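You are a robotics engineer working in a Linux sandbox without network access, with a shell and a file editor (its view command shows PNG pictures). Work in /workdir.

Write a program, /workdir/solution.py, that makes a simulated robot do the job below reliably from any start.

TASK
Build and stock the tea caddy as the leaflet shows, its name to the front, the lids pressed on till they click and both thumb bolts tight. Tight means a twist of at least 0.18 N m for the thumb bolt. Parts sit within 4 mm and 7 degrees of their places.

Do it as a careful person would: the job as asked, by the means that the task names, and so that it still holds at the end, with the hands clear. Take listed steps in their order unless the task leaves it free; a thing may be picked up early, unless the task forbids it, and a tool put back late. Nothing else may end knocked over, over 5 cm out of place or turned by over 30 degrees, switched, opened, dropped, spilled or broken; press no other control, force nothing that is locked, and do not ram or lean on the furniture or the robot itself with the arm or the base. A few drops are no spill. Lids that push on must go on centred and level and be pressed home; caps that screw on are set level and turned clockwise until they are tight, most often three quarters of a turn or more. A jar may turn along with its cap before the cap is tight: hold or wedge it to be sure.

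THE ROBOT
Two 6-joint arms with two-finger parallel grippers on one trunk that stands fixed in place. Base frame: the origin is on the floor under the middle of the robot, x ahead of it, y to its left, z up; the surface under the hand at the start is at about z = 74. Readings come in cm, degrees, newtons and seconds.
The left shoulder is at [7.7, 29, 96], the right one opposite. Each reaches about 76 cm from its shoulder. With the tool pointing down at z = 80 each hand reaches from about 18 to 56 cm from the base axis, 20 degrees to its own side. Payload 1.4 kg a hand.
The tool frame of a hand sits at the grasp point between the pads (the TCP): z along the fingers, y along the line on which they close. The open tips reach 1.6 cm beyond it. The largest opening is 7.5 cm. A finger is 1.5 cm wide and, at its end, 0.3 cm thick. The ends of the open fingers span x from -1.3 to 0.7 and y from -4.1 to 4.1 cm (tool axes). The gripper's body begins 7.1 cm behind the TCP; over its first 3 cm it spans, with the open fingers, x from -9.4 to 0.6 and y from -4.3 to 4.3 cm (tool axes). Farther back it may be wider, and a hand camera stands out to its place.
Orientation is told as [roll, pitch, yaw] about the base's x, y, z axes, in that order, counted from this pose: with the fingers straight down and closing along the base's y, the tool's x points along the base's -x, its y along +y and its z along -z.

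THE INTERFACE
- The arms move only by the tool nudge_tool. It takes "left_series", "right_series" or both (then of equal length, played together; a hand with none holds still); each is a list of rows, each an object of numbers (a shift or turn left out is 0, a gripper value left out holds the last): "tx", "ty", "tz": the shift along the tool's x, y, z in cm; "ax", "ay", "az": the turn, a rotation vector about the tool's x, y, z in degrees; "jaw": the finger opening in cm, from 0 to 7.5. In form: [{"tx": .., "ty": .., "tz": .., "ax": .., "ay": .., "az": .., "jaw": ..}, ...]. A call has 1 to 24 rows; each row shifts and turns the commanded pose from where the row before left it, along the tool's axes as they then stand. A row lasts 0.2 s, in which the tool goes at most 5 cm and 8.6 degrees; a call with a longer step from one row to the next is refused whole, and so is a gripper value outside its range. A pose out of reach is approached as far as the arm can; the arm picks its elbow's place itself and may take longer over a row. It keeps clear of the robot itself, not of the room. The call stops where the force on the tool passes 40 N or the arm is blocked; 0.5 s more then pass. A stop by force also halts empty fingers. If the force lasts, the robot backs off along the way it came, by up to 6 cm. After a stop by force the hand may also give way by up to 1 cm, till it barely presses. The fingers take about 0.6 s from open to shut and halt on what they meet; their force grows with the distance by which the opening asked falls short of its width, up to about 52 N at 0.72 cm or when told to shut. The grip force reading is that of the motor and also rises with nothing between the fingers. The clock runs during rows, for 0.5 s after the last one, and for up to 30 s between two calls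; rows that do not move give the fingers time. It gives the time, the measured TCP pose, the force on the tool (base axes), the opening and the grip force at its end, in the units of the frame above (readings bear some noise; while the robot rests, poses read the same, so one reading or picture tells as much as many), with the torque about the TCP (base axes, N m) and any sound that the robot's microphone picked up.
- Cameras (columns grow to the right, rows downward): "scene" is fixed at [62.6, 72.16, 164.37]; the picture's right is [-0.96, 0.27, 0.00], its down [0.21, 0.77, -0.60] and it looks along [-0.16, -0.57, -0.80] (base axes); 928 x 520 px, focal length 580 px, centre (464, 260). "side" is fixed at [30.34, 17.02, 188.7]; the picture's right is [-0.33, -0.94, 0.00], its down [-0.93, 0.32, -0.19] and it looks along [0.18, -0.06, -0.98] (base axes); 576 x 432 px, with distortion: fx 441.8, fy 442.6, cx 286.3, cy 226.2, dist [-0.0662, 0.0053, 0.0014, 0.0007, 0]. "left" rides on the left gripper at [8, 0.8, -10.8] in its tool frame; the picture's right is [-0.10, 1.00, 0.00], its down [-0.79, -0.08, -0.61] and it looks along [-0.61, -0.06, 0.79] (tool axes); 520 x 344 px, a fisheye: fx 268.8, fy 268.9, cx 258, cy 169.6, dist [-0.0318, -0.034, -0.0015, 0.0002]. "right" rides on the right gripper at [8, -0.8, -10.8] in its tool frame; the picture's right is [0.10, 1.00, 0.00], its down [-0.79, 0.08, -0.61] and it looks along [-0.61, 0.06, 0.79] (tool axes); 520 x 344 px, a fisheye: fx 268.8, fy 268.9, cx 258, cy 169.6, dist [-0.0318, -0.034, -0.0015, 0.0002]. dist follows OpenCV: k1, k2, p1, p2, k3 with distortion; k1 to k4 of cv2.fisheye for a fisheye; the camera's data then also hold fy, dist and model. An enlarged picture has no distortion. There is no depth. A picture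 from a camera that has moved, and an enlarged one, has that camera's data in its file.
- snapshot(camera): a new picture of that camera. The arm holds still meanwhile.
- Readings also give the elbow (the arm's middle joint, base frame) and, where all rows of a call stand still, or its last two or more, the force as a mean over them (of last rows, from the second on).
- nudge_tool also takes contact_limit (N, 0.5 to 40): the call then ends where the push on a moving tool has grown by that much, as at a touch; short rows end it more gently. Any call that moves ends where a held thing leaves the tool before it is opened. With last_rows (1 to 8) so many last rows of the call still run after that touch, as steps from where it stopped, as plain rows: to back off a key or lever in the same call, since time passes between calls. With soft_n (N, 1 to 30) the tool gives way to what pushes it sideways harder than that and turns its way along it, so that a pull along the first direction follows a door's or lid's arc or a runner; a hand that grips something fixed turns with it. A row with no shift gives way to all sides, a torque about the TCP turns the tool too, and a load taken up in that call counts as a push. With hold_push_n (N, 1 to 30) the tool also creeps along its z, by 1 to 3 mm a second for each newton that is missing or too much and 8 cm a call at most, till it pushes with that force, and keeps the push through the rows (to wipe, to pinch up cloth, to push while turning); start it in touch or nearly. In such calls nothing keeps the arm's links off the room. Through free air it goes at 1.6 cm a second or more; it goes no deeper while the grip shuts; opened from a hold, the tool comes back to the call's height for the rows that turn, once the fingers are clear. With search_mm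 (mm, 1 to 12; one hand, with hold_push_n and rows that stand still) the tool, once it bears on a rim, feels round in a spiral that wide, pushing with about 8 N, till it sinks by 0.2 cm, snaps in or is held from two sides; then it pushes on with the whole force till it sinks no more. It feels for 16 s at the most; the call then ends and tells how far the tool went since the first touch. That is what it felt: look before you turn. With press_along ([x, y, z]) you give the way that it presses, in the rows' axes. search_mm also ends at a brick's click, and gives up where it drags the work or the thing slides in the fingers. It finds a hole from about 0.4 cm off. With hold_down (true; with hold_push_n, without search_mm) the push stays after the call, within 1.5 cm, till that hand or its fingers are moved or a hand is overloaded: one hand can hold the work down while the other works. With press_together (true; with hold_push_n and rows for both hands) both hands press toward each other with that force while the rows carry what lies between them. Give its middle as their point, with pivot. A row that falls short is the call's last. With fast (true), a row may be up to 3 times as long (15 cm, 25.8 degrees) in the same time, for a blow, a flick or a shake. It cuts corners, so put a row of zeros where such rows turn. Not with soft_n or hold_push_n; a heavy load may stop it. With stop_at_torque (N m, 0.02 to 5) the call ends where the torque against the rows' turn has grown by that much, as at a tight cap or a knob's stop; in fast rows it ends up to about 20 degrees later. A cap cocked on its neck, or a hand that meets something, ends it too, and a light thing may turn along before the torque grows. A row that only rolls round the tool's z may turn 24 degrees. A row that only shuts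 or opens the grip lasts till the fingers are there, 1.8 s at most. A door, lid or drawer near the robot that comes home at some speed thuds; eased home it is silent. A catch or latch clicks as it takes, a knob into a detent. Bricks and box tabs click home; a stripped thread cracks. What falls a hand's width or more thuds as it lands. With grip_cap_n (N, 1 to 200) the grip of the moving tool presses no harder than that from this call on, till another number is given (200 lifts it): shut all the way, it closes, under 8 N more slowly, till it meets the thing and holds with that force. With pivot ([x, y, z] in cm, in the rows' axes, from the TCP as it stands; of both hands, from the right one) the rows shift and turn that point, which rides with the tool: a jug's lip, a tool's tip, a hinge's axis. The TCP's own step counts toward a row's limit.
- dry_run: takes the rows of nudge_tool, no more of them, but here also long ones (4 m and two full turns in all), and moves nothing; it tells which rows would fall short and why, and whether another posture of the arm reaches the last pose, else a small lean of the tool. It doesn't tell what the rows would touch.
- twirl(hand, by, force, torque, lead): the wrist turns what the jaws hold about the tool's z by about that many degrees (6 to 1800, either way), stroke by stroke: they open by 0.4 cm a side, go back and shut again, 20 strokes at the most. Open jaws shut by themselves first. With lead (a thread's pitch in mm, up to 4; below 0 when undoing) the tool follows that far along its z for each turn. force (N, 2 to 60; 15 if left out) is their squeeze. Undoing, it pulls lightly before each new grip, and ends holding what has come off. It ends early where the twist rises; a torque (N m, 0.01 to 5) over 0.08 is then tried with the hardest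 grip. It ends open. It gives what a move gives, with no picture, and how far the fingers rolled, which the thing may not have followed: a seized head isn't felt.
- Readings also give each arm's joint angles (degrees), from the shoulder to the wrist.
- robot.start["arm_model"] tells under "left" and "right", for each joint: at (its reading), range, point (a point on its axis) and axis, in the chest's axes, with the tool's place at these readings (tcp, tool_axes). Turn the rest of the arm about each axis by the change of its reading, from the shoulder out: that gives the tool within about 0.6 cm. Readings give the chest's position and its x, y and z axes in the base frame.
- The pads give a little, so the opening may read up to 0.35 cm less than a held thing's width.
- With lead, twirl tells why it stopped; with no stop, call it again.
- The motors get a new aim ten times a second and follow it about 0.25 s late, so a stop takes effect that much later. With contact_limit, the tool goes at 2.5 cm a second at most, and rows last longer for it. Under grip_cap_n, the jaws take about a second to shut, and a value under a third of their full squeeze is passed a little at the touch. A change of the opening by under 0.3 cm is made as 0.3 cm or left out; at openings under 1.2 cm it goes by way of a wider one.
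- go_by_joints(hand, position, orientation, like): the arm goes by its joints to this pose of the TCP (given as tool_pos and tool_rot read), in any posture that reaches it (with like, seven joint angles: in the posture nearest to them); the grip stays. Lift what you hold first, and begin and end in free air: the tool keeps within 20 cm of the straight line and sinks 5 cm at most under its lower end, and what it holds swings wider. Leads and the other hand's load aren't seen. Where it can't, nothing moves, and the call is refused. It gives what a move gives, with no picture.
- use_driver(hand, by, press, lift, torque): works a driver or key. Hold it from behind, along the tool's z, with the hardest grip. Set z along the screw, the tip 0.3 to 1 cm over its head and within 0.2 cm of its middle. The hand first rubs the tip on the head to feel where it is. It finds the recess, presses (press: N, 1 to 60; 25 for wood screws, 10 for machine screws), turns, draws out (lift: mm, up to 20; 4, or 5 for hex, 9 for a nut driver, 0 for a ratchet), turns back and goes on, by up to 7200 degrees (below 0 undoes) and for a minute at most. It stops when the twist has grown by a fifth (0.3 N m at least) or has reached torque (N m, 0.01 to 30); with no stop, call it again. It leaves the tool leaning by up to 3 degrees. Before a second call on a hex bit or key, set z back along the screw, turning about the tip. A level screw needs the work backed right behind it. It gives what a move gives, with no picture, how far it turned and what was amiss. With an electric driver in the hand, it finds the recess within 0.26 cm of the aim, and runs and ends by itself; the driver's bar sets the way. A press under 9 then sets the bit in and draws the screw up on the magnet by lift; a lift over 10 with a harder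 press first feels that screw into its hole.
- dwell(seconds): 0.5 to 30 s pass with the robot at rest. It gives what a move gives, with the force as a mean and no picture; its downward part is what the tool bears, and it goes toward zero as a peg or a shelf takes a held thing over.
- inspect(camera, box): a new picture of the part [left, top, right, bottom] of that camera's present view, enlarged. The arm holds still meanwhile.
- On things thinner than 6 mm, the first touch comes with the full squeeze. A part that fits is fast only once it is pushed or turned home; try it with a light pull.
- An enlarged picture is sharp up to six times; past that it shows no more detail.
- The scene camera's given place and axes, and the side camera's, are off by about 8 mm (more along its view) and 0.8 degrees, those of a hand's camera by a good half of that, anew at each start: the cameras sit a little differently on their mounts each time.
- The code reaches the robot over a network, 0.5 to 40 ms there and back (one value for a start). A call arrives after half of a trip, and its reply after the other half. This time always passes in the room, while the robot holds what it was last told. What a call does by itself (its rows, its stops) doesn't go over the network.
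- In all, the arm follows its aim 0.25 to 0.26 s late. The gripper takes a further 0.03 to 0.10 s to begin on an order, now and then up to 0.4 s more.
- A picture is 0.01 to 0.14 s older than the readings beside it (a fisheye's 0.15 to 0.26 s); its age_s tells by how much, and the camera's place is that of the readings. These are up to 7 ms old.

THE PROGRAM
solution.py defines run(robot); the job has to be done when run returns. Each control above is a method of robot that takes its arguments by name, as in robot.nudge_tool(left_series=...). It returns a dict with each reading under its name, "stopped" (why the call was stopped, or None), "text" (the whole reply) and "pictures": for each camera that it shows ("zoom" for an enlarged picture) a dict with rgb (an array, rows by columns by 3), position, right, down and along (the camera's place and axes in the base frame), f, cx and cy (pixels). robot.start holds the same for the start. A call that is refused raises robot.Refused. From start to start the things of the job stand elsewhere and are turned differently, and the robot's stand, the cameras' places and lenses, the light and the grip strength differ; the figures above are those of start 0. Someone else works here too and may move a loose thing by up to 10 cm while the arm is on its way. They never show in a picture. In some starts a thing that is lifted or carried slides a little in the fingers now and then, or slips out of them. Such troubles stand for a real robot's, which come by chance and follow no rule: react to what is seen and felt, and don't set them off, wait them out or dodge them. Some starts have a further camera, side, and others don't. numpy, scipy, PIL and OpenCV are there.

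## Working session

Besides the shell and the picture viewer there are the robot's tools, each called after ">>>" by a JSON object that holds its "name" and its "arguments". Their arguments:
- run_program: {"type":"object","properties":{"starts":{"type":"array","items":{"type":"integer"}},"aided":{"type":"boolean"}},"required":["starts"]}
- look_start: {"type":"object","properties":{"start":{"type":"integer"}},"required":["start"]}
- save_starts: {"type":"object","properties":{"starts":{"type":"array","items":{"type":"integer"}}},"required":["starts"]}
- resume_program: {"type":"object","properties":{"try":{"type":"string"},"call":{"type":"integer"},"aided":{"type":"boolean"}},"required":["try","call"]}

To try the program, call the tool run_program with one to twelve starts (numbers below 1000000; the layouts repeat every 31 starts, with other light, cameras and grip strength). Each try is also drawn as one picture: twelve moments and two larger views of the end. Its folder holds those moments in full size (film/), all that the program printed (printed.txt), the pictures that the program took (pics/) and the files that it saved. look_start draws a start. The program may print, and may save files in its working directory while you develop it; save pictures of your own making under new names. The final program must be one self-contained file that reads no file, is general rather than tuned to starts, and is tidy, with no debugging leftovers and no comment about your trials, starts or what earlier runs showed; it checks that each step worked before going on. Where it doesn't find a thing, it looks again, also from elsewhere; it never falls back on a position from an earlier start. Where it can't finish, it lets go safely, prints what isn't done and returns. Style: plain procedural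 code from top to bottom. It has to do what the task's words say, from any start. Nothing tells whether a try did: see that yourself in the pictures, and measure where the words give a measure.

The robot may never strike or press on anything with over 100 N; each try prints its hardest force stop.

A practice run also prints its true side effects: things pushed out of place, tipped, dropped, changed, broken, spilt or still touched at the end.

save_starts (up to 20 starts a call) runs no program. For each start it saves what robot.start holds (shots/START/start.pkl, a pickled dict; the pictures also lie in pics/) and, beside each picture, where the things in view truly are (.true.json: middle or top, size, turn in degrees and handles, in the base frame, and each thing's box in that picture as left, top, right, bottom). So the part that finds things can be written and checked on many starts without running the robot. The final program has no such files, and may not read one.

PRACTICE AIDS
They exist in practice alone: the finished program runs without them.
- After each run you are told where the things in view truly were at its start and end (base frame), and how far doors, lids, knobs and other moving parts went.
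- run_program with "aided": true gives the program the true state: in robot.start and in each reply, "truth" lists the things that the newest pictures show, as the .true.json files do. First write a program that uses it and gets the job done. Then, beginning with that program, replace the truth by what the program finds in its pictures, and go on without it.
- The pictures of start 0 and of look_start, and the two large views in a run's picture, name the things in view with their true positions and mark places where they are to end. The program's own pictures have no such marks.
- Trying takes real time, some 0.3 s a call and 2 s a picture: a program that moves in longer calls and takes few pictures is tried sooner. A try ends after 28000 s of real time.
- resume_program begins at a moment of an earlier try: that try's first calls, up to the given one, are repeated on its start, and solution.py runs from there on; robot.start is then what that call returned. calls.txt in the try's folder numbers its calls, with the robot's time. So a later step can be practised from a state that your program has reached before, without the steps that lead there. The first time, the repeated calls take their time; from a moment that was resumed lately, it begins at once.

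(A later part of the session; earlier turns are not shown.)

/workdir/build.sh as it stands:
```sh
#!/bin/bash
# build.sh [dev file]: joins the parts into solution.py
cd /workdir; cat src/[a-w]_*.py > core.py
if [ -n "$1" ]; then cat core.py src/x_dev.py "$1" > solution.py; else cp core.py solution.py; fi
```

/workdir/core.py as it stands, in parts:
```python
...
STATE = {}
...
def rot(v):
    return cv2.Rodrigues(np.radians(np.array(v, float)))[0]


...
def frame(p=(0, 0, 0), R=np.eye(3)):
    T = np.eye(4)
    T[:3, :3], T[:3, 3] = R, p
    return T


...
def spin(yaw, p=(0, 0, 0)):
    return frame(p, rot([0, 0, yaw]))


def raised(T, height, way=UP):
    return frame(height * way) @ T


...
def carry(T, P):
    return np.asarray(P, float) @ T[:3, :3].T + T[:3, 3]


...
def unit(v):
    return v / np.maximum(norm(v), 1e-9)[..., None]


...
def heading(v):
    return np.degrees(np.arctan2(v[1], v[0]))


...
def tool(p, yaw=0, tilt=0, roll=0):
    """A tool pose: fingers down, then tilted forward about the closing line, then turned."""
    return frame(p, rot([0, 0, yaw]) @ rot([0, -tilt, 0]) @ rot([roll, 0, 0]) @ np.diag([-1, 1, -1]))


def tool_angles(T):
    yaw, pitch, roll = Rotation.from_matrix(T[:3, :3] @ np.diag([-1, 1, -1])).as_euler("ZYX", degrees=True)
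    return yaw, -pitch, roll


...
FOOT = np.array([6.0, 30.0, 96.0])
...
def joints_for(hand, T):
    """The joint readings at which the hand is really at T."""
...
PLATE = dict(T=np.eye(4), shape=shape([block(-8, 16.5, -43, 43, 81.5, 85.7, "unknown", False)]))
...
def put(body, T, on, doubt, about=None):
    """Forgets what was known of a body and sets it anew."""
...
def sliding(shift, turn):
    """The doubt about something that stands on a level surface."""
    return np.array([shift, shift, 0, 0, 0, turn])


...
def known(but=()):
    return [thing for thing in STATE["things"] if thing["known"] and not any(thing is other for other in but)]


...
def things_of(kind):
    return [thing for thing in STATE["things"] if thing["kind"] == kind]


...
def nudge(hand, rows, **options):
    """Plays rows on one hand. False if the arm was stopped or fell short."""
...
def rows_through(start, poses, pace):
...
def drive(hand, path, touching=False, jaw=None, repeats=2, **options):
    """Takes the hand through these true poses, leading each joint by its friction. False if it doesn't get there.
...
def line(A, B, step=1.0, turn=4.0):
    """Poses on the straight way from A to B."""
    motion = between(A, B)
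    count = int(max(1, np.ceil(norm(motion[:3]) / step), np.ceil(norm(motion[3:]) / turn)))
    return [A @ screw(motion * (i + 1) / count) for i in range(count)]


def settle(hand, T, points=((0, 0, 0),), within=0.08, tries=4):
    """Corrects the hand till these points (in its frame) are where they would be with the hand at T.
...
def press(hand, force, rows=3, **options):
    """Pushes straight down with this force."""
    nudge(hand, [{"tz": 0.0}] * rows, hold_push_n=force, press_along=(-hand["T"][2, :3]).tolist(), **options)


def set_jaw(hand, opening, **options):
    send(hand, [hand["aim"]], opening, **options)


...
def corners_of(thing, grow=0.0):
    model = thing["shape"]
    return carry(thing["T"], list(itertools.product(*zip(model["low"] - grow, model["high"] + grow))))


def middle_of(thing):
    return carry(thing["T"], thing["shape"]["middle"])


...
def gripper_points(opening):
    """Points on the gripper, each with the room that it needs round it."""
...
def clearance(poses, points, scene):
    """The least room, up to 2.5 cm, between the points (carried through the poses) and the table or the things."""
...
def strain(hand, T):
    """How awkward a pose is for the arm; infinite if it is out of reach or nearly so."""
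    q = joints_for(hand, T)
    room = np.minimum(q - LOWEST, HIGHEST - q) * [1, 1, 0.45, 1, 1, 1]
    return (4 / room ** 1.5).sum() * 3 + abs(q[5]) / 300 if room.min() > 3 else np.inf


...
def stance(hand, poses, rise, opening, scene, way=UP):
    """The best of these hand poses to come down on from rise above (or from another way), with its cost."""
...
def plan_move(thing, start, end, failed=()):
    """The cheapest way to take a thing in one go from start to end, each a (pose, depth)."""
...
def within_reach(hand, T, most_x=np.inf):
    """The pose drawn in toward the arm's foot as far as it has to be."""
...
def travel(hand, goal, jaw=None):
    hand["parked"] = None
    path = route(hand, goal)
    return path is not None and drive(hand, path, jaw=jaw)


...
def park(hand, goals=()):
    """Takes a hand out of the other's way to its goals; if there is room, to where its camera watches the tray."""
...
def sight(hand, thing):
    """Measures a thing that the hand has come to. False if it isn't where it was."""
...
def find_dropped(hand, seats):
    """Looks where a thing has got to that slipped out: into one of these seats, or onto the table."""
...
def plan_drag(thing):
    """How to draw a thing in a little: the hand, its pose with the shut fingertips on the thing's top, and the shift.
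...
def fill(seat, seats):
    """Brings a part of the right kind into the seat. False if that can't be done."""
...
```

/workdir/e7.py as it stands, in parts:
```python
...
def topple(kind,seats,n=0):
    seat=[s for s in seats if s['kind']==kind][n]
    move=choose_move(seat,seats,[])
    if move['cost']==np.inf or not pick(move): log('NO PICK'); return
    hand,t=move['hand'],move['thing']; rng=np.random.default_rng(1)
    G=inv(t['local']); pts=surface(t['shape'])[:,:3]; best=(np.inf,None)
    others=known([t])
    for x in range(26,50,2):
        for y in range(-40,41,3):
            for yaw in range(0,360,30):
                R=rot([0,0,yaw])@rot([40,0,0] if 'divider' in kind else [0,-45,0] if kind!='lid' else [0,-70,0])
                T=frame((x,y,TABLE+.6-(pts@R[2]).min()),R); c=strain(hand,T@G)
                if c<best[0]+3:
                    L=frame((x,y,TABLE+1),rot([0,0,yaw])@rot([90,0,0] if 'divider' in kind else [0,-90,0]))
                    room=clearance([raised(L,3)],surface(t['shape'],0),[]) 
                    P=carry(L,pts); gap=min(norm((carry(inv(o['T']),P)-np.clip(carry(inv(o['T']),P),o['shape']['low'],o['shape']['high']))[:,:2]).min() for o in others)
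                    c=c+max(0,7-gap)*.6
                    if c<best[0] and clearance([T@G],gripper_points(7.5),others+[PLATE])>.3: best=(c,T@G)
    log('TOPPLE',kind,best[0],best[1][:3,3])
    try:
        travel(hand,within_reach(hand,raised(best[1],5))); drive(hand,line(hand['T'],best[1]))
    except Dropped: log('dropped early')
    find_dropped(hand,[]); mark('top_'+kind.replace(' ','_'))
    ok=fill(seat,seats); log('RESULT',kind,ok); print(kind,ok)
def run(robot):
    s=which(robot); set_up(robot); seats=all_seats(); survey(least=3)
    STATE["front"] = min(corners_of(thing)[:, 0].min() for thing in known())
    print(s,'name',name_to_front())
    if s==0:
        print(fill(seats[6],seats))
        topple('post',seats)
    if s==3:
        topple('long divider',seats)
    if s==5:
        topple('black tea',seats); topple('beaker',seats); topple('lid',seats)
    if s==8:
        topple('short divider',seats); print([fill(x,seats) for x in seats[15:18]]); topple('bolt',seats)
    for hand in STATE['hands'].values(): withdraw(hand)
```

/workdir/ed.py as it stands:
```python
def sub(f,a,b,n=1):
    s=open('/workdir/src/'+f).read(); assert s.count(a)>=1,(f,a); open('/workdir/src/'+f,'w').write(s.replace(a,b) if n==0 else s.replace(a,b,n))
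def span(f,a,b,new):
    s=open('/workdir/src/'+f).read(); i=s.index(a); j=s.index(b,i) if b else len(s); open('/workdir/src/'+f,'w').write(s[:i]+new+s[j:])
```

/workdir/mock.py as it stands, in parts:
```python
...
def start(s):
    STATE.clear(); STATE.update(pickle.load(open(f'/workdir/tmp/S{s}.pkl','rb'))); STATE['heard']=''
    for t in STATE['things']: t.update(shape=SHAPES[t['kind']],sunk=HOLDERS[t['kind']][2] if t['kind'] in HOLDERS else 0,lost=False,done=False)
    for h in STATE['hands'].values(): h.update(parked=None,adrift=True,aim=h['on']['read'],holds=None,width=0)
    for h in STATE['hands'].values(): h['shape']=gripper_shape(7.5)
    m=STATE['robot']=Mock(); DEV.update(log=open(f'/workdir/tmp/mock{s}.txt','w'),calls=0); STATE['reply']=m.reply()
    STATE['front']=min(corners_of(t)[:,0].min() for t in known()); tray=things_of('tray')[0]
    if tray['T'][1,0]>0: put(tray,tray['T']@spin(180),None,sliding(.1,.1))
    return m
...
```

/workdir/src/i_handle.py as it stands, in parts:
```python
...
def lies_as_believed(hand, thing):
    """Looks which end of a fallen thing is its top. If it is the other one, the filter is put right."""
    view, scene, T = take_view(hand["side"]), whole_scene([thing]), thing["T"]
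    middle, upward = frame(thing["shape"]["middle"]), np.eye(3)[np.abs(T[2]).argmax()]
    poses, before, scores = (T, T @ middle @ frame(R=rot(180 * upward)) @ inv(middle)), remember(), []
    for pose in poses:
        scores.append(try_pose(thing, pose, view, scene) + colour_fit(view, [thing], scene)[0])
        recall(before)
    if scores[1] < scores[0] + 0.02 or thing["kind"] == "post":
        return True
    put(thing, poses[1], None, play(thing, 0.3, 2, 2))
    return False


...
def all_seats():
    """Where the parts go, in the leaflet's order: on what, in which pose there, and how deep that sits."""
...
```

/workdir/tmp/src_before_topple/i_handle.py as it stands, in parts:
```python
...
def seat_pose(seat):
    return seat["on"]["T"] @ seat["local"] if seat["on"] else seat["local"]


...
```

```bash
cd /workdir; cat > tmp/p.py <<'EOF'
from ed import *
sub('i_handle.py','np.eye(3)[np.abs(T[2]).argmax()]','np.eye(3)[np.abs(T[2, :3]).argmax()]')
EOF
PYTHONPATH=. python3 tmp/p.py; ./build.sh e2.py; cat > t35.py <<'EOF'
import sys; sys.argv=sys.argv[:1]; __name__='x'
exec(open('mock.py').read())
start(0)
for k in ('sugar',):
    for t in things_of(k): t['known']=False
thing=things_of('creamer')[0]; hand=STATE['hands']['right']
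top, scene = np.r_[middle_of(thing)[:2], corners_of(thing)[:, 2].max()], known([thing])
out = unit((top - FOOT * [1, -1, 1]) * [1, 1, 0])
for w,rolls in ((0,(0,)),(0,(20,-20)),(0,(45,-45)),(7.5,(12,-12)),(7.5,(22,-22)),(6,(30,-30))):
  for along in np.arange(1.6,-3,-.4):
    poses=[tool(top + along * out, heading(out) + yaw, tilt) @ spin(roll) @ frame((.58,-s*w/2,-1.65)) for yaw in (0,-12,12) for tilt in range(30,75,5) for roll in rolls for s in (-1,1)]
    poses=[T for T in poses if clearance([raised(T,.25)],gripper_points(w),[thing])>0]
    c,H=stance(hand,poses,2,w,scene)
    if H is not None: print(w,rolls,'%.1f'%along,'%.1f'%c,np.round(tool_angles(H)),joints_for(hand,H).round()); break
  else: print(w,rolls,None)
for d in np.arange(0,9,.5):
    T=frame(-d*out)@thing['T']; seats=all_seats(); m=plan_move(thing,(T,0),(seat_pose(seats[6]),2.8)); print(d,m['cost'])
    if m['cost']<99: break
EOF
python3 t35.py; sed -n 1,200p runs/029_start5/log.txt | grep -v '  drive' | cut -c1-200 | tail -12; grep -v '  drive' runs/029_start3/log.txt | cut -c1-200
```

```text
0 (0,) None
0 (20, -20) None
0 (45, -45) None
7.5 (12, -12) None
7.5 (22, -22) None
6 (30, -30) None
0.0 inf
0.5 inf
1.0 inf
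1.5 inf
2.0 inf
2.5 inf
3.0 inf
3.5 5.427779212558613
22/55 MARK name real 114
22/55 PLAN black tea 0.4 left [-15.  10.   0.] [-0.   -0.    6.36] direct 0s
26/64 look#1 black tea 0.78  le0.78/63 d [-0.08 -0.06  0.    0.    0.    0.  ] at [-21.78  -3.06  -0.    -0.     0.    94.76] 
28/66 look#2 black tea 0.86  le0.86/81 d [-0.   -0.03  0.    0.    0.   -0.  ] at [-21.77  -3.07   0.    -0.     0.    94.8 ] 
33/73 look#3 black tea 0.72  le0.72/85 d [ 0.02 -0.04  0.06 -0.12  0.1  -0.  ] at [-21.76  -3.03   1.33  -0.12   0.15  94.75] 
33/73 TOPPLE black tea 1.9842100873276354 [ 33.52 -20.42  80.93]
40/88 MARK top_black_tea real 182
44/88   find black tea True [ 35.94 -24.97] [ 36.49 -23.  ]
44/88   find camomile True [59.78 29.75] [59.77 29.76]
44/88 PLAN black tea 1.6 right [116.  10.  -0.] [-0.11  0.    2.  ] direct 3s
51/109 look#4 black tea 0.83  ri0.96/72 le0.82/110 sc0.79/183 d [-0.04  0.03  0.03  0.33  0.11  2.77] at [ 26.88  -4.68   2.61  81.53  59.89 -45.09] 
55/113 look#5 black tea 0.78  ri0.87/87 le0.83/108 sc0.66/116 d [ 0.03  0.02 -0.02 -0.18 -0.14 -2.97] at [  26.89   -4.66    2.58 -110.12   30.55   61.68] 
7/10   find beaker False  
17/45 MARK survey real 90
22/52 LETTERING left -0.026339285714285714
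23/52 LETTERING right -0.00975609756097561
27/66 look#1 tray 0.90  le0.90/147 d [ 0.12 -0.2   0.   -0.    0.   -0.43] at [ 0.  0.  0.  0.  0. -0.] 
29/68 look#2 tray 0.87  le0.87/183 d [ 0.1  -0.06  0.   -0.   -0.   -0.01] at [ 0.  0.  0.  0.  0. -0.] 
38/79 look#3 tray 0.94  le0.94/99 d [-0.34 -0.03  0.82 -0.78  0.68 -0.11] at [0. 0. 0. 0. 0. 0.] 
43/94 look#4 tray 0.72  le0.72/125 d [ 0.01  0.02  0.03  0.37  0.09 -0.1 ] at [ 0.  0.  0. -0.  0. -0.] 
49/101 look#5 tray 0.70  le0.70/133 d [-0.03  0.    0.01  0.07  0.    0.02] at [0. 0. 0. 0. 0. 0.] 
55/108 look#6 tray 0.92  le0.92/160 d [ 0.05 -0.28  0.   -0.   -0.    0.05] at [ 0.  0.  0.  0.  0. -0.] 
60/117 LETTERING left 0.21857406073368058
61/117 LETTERING right 0.3918171285847552
61/117 MARK name real 253
61/117 PLAN long divider 1.2 right [91. 20.  0.] [-0.   -0.    2.15] direct 1s
67/128 look#7 long divider 0.77  ri0.76/123 le0.86/315 sc0.62/308 d [-0.01  0.04 -0.03  1.23 -0.18  0.01] at [   0.99  -14.02    0.37    1.23   -0.18 -172.81] 
71/132 look#8 long divider 0.78  ri0.89/140 le0.91/301 sc0.61/334 d [-0.03  0.07 -0.07  1.56 -0.25 -0.06] at [   0.9   -14.17    0.3     2.8    -0.43 -172.99] 
78/138 look#9 long divider 0.89 x3 ri0.93/44 sc0.83/93 d [ 0.13  0.02 -0.1   0.07 -0.83 -0.38] at [   0.73  -14.19    2.31    2.8    -1.53 -173.17] 
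```

```bash
cd /workdir; python3 - <<'EOF'
s=open('e7.py').read()
s=s.replace("for x in range(26,50,2):","for x in np.arange(STATE['front']+6,60,2):").replace("range(-40,41,3)","range(-36,45,3)")
s=s.replace("rot([40,0,0] if 'divider' in kind else [0,-45,0] if kind!='lid' else [0,-70,0])","rot([22,0,0] if 'divider' in kind else [0,-45,0] if kind!='lid' else [0,-70,0])")
s=s.replace("TABLE+.6-(pts","TABLE+.9-(pts")
s=s.replace("c=strain(hand,T@G)\n                if c<best[0]+3:","c=strain(hand,T@G)\n                if c<best[0]:")
s=s.replace("gripper_points(7.5),others+[PLATE])>.3","gripper_points(hand['opening']+1),others+[PLATE])>0")
s=s.replace("    find_dropped(hand,[]);","    set_jaw(hand,0) if False else None\n    find_dropped(hand,[]);")
s=s.replace("""        print(fill(seats[6],seats))
        topple('post',seats)""","""        t=things_of('creamer')[0]
        for mode,v in (('pos',.3),('pos',.7),('push',6),('pos',1.2),('pos',.5)):
            plan=plan_drag(t)
            if not plan: break
            hand,H,shift=plan; start=middle_of(t); park(STATE['hands']['left'],[H])
            travel(hand, within_reach(hand, raised(H, 3)), 0); sight(hand,t); a=middle_of(t)
            H=frame(middle_of(t)-start)@H
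            settle(hand, within_reach(hand, raised(H, 1)), within=0.2)
            if mode=='pos':
                drive(hand,line(hand['T'],raised(H,-v),.3),True); A=hand['T']
                drive(hand,line(raised(H,-v),raised(frame(shift)@H,-v),.2),True)
            else:
                press(hand,2,6); A=hand['T']
                nudge(hand, rows_through(A, line(A, frame(shift) @ A, 0.2), 1),hold_push_n=v, press_along=(-A[2, :3]).tolist())
            B=hand['T']; F=STATE['reply']['right_ft_force']
            drive(hand, line(hand["T"], raised(hand["T"], 3)))
            put(t, frame(shift / 2) @ t["T"], None, sliding(1, 8), frame(middle_of(t))); sight(hand,t)
            print(mode,v,'tip',carry(A,[0,0,1.65]),carry(B,[0,0,1.65]),F,'carton',a,middle_of(t)-a,np.round(tool_angles(A)),np.round(tool_angles(B)))
        topple('post',seats)""")
open('e7.py','w').write(s)
EOF
./build.sh e7.py; cat > t36.py <<'EOF'
import sys; sys.argv=sys.argv[:1]; __name__='x'
exec(open('mock.py').read())
src=open('e7.py').read().split('def run')[0].replace("find_dropped(hand,[]);","return;")
exec(src)
for s,k in ((3,'long divider'),(8,'short divider'),(5,'beaker'),(5,'lid'),(8,'bolt'),(0,'post')):
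    start(s); t=time.time(); topple(k,all_seats()); print(k,open(f'tmp/mock{s}.txt').read().split('TOPPLE')[-1].split('\n')[0],time.time()-t)
EOF
python3 t36.py
```

```text
long divider  long divider 2.1151679971307775 [ 31.47 -37.06  77.62] 3.927313804626465
short divider  short divider 1.4415697203724163 [ 38.56 -31.99  77.55] 6.28562593460083
beaker  beaker 0.28563069696856186 [55.   44.57 81.43] 3.2432174682617188Traceback (most recent call last):
  File "/workdir/t36.py", line 6, in <module>
    start(s); t=time.time(); topple(k,all_seats()); print(k,open(f'tmp/mock{s}.txt').read().split('TOPPLE')[-1].split('\n')[0],time.time()-t)
                             ~~~~~~^^^^^^^^^^^^^^^
  File "<string>", line 23, in topple
TypeError: 'NoneType' object is not subscriptable
```

```bash
cd /workdir; sed -i "s/ if kind!='lid' else \[0,-70,0\])/ if kind!='lid' else [0,-50,0])/; s/TABLE+.9-(pts/TABLE+(.9 if kind!='lid' else 6)-(pts/" e7.py; sed -i "s/(3,'long divider'),(8,'short divider'),(5,'beaker'),//" t36.py; python3 t36.py; ./build.sh e7.py; python3 -c "import solution"
```

```text
lid  lid 0.16215072772931052 [57.51 -1.74 83.33] 3.267709493637085
bolt  bolt 1.4977727284262452 [29.5  33.47 84.49] 3.6973681449890137
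post  post 2.364066587902811 [31.8  23.56 81.98] 6.2580554485321045
```

>>> {"name": "run_program", "arguments": {"starts": [0,3,5,8], "aided": true}}

```text
start 0: the program ran to its end; ended at 312 s after 157 calls; force stops 0; side effects: none; picture: runs/030_start0/film.png
truly, at the start (base frame, cm): tea caddy middle [53.0, 10.3, 76.0], turned -88.0 degrees; long divider middle [39.8, 8.0, 75.8], turned -91.0 degrees; short divider middle [56.8, -12.3, 75.8], turned -90.0 degrees; short divider middle [56.8, -16.5, 75.8], turned -90.0 degrees; short divider middle [56.8, -20.7, 75.8], turned -90.0 degrees; sugar carton middle [69.9, -26.2, 76.3], turned -150.0 degrees; coffee carton middle [34.9, -21.5, 76.3], turned 115.0 degrees; creamer carton middle [80.9, -28.8, 76.3], turned -55.0 degrees; cocoa carton middle [40.7, -10.6, 76.3], turned -3.0 degrees; black tea tin middle [56.4, 34.1, 77.7], turned 81.0 degrees; green tea tin middle [69.1, 21.6, 77.7], turned 34.0 degrees; camomile tin middle [33.9, 49.9, 77.7], turned -32.0 degrees; spoon beaker middle [52.2, 46.7, 77.7], turned 128.0 degrees; handle post middle [44.8, -28.6, 79.2], turned -107.0 degrees; handle post middle [43.2, -34.0, 79.2], turned -107.0 degrees; handle bar middle [32.0, 2.3, 75.0], turned -95.0 degrees
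truly, at the end (base frame, cm): tea caddy middle [53.0, 10.3, 76.0], turned -88.0 degrees; long divider middle [39.8, 8.0, 75.8], turned -91.0 degrees; short divider middle [56.8, -12.3, 75.8], turned -90.0 degrees; short divider middle [56.8, -16.5, 75.8], turned -90.0 degrees; short divider middle [56.8, -20.7, 75.8], turned -90.0 degrees; sugar carton middle [69.9, -26.2, 76.3], turned -150.0 degrees; coffee carton middle [34.9, -21.5, 76.3], turned 115.0 degrees; creamer carton middle [78.6, -29.0, 76.3], turned -55.0 degrees; cocoa carton middle [40.7, -10.6, 76.3], turned -3.0 degrees; black tea tin middle [56.4, 34.1, 77.7], turned 81.0 degrees; green tea tin middle [69.1, 21.6, 77.7], turned 34.0 degrees; camomile tin middle [33.9, 49.9, 77.7], turned -32.0 degrees; spoon beaker middle [52.2, 46.7, 77.7], turned 128.0 degrees; handle post middle [52.4, 24.5, 81.6], turned 3.0 degrees; handle post middle [34.8, 27.8, 75.1], turned -151.0 degrees; handle bar middle [32.0, 2.3, 75.0], turned -95.0 degrees
0 name True
pos 0.3 tip [ 81.06 -28.43  79.04] [ 77.97 -28.8   79.02] [-2.5, 0.4, 0.2] carton [ 82.07 -28.5   76.3 ] [-1.18 -0.15  0.  ] [ 96.  13. -60.] [ 96.  12. -61.]
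pos 0.7 tip [ 80.82 -28.71  79.13] [ 77.9  -28.82  78.96] [2.9, 1.4, -0.4] carton [ 80.94 -28.73  76.3 ] [-0.49 -0.02  0.  ] [ 96.  13. -60.] [ 96.  13. -61.]
push 6 tip [ 80.7  -28.71  79.53] [ 79.58 -28.56  78.8 ] [4.0, -0.4, 2.3] carton [ 80.51 -28.71  76.3 ] [-0.34  0.    0.  ] [ 95.  13. -60.] [ 97.  12. -67.]
pos 1.2 tip [ 80.93 -28.75  77.78] [ 78.23 -28.74  78.96] [4.3, 0.6, 0.3] carton [ 80.37 -28.77  76.3 ] [-0.36  0.06  0.  ] [ 96.  13. -61.] [ 96.  12. -62.]
pos 0.5 tip [ 80.67 -28.67  78.38] [ 77.97 -29.84  78.91] [3.7, 0.7, -0.1] carton [ 80.1  -28.81  76.3 ] [-0.64 -0.21  0.  ] [ 96.  13. -60.] [ 96.  12. -61.]
post True

start 3: the program ran to its end; ended at 254 s after 156 calls; force stops 0; side effects: none; picture: runs/030_start3/film.png
truly, at the start (base frame, cm): tea caddy middle [49.5, -0.4, 76.0], turned 84.0 degrees; long divider middle [36.0, 0.3, 75.8], turned -89.0 degrees; short divider middle [53.6, -21.6, 75.8], turned -85.0 degrees; short divider middle [53.9, -25.8, 75.8], turned -85.0 degrees; short divider middle [54.3, -30.0, 75.8], turned -85.0 degrees; sugar carton middle [28.1, -25.5, 76.3], turned -110.0 degrees; coffee carton middle [41.6, -28.7, 76.3], turned 94.0 degrees; creamer carton middle [52.9, -52.2, 76.3], turned -55.0 degrees; cocoa carton middle [33.5, -46.6, 76.3], turned -161.0 degrees; black tea tin middle [47.7, 23.6, 77.7], turned 14.0 degrees; green tea tin middle [61.9, 37.6, 77.7], turned -10.0 degrees; camomile tin middle [46.0, 37.9, 77.7], turned -90.0 degrees; spoon beaker middle [28.5, 36.3, 77.7], turned -89.0 degrees; handle post middle [52.1, -36.8, 79.2], turned -98.0 degrees; handle post middle [51.3, -42.3, 79.2], turned -98.0 degrees; handle bar middle [26.4, -2.5, 75.0], turned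 -89.0 degrees
truly, at the end (base frame, cm): tea caddy middle [49.8, -0.5, 76.0], turned -96.0 degrees; long divider middle [49.8, -0.5, 76.6], turned -96.0 degrees; short divider middle [53.6, -21.6, 75.8], turned -85.0 degrees; short divider middle [53.9, -25.8, 75.8], turned -85.0 degrees; short divider middle [54.3, -30.0, 75.8], turned -85.0 degrees; sugar carton middle [28.1, -25.5, 76.3], turned -110.0 degrees; coffee carton middle [41.6, -28.7, 76.3], turned 94.0 degrees; creamer carton middle [52.9, -52.2, 76.3], turned -55.0 degrees; cocoa carton middle [33.5, -46.6, 76.3], turned -161.0 degrees; black tea tin middle [47.7, 23.6, 77.7], turned 14.0 degrees; green tea tin middle [61.9, 37.6, 77.7], turned -10.0 degrees; camomile tin middle [46.0, 37.9, 77.7], turned -90.0 degrees; spoon beaker middle [28.5, 36.3, 77.7], turned -89.0 degrees; handle post middle [52.1, -36.8, 79.2], turned -98.0 degrees; handle post middle [51.3, -42.3, 79.2], turned -98.0 degrees; handle bar middle [26.4, -2.5, 75.0], turned -89.0 degrees
3 name True
long divider True

start 5: the program ran to its end; ended at 965 s after 525 calls; force stops 0; side effects: none; picture: runs/030_start5/film.png
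truly, at the start (base frame, cm): tea caddy middle [44.1, 2.8, 76.0], turned -95.0 degrees; long divider middle [29.3, 5.4, 75.8], turned -86.0 degrees; short divider middle [50.1, -18.8, 75.8], turned -78.0 degrees; short divider middle [50.9, -22.9, 75.8], turned -78.0 degrees; short divider middle [51.8, -27.0, 75.8], turned -78.0 degrees; sugar carton middle [38.7, -42.8, 76.3], turned -36.0 degrees; coffee carton middle [25.0, -36.0, 76.3], turned -139.0 degrees; creamer carton middle [37.1, -33.9, 76.3], turned 174.0 degrees; cocoa carton middle [24.4, -22.2, 76.3], turned -154.0 degrees; black tea tin middle [43.0, 24.7, 77.7], turned -18.0 degrees; green tea tin middle [41.2, 36.0, 77.7], turned 72.0 degrees; camomile tin middle [60.7, 29.0, 77.7], turned 53.0 degrees; spoon beaker middle [48.9, 44.4, 77.7], turned 177.0 degrees; handle post middle [54.7, -34.4, 79.2], turned -96.0 degrees; handle post middle [54.2, -40.0, 79.2], turned -96.0 degrees; handle bar middle [22.7, 3.7, 75.0], turned -89.0 degrees
truly, at the end (base frame, cm): tea caddy middle [44.1, 2.8, 76.0], turned -95.0 degrees; long divider middle [29.3, 5.4, 75.8], turned -86.0 degrees; short divider middle [50.1, -18.8, 75.8], turned -78.0 degrees; short divider middle [50.9, -22.9, 75.8], turned -78.0 degrees; short divider middle [51.8, -27.0, 75.8], turned -78.0 degrees; sugar carton middle [38.7, -42.8, 76.3], turned -36.0 degrees; coffee carton middle [25.0, -36.0, 76.3], turned -139.0 degrees; creamer carton middle [37.1, -33.9, 76.3], turned 174.0 degrees; cocoa carton middle [24.4, -22.2, 76.3], turned -154.0 degrees; black tea tin middle [47.9, 11.2, 78.9], turned -79.0 degrees; green tea tin middle [41.2, 36.0, 77.7], turned 72.0 degrees; camomile tin middle [60.7, 29.0, 77.7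], turned 53.0 degrees; spoon beaker middle [57.4, 46.4, 76.5], turned -124.0 degrees; handle post middle [54.7, -34.4, 79.2], turned -96.0 degrees; handle post middle [54.2, -40.0, 79.2], turned -96.0 degrees; handle bar middle [22.7, 3.7, 75.0], turned -89.0 degrees
5 name True
black tea True
beaker False
lid True

start 8: the program ran to its end; ended at 450 s after 300 calls; force stops 0; side effects: none; picture: runs/030_start8/film.png
truly, at the start (base frame, cm): tea caddy middle [52.3, 4.5, 76.0], turned -90.0 degrees; long divider middle [40.5, 1.7, 75.8], turned -96.0 degrees; short divider middle [57.8, -16.6, 75.8], turned -92.0 degrees; short divider middle [57.6, -20.8, 75.8], turned -92.0 degrees; short divider middle [57.4, -25.0, 75.8], turned -92.0 degrees; sugar carton middle [48.2, -37.7, 76.3], turned -103.0 degrees; coffee carton middle [57.2, -47.3, 76.3], turned 30.0 degrees; creamer carton middle [33.7, -21.8, 76.3], turned -102.0 degrees; cocoa carton middle [42.1, -19.4, 76.3], turned -23.0 degrees; black tea tin middle [41.5, 45.7, 77.7], turned 63.0 degrees; green tea tin middle [68.5, 40.0, 77.7], turned -113.0 degrees; camomile tin middle [51.1, 46.5, 77.7], turned -104.0 degrees; spoon beaker middle [64.7, 22.0, 77.7], turned -66.0 degrees; handle post middle [56.6, -31.7, 79.2], turned -86.0 degrees; handle post middle [57.0, -37.3, 79.2], turned -86.0 degrees; handle bar middle [33.4, 3.0, 75.0], turned -87.0 degrees
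truly, at the end (base frame, cm): tea caddy middle [52.3, 4.6, 76.0], turned -90.0 degrees; long divider middle [40.5, 1.7, 75.8], turned -96.0 degrees; short divider middle [57.0, -14.7, 75.8], turned -86.0 degrees; short divider middle [52.3, 10.4, 76.6], turned -90.0 degrees; short divider middle [37.5, -35.8, 74.2], turned -178.0 degrees; sugar carton middle [48.2, -37.7, 76.3], turned -103.0 degrees; coffee carton middle [57.2, -47.3, 76.3], turned 30.0 degrees; creamer carton middle [33.7, -21.8, 76.3], turned -102.0 degrees; cocoa carton middle [42.1, -19.4, 76.3], turned -23.0 degrees; black tea tin middle [41.5, 45.7, 77.7], turned 63.0 degrees; green tea tin middle [68.5, 40.0, 77.7], turned -113.0 degrees; camomile tin middle [51.1, 46.5, 77.7], turned -104.0 degrees; spoon beaker middle [64.7, 22.0, 77.7], turned -66.0 degrees; handle post middle [52.4, 18.7, 81.6], turned 0.0 degrees; handle post middle [52.2, -9.6, 81.6], turned -90.0 degrees; handle bar middle [52.3, 4.5, 86.8], turned -90.0 degrees
8 name True
short divider True
[True, True, True]
bolt True
```

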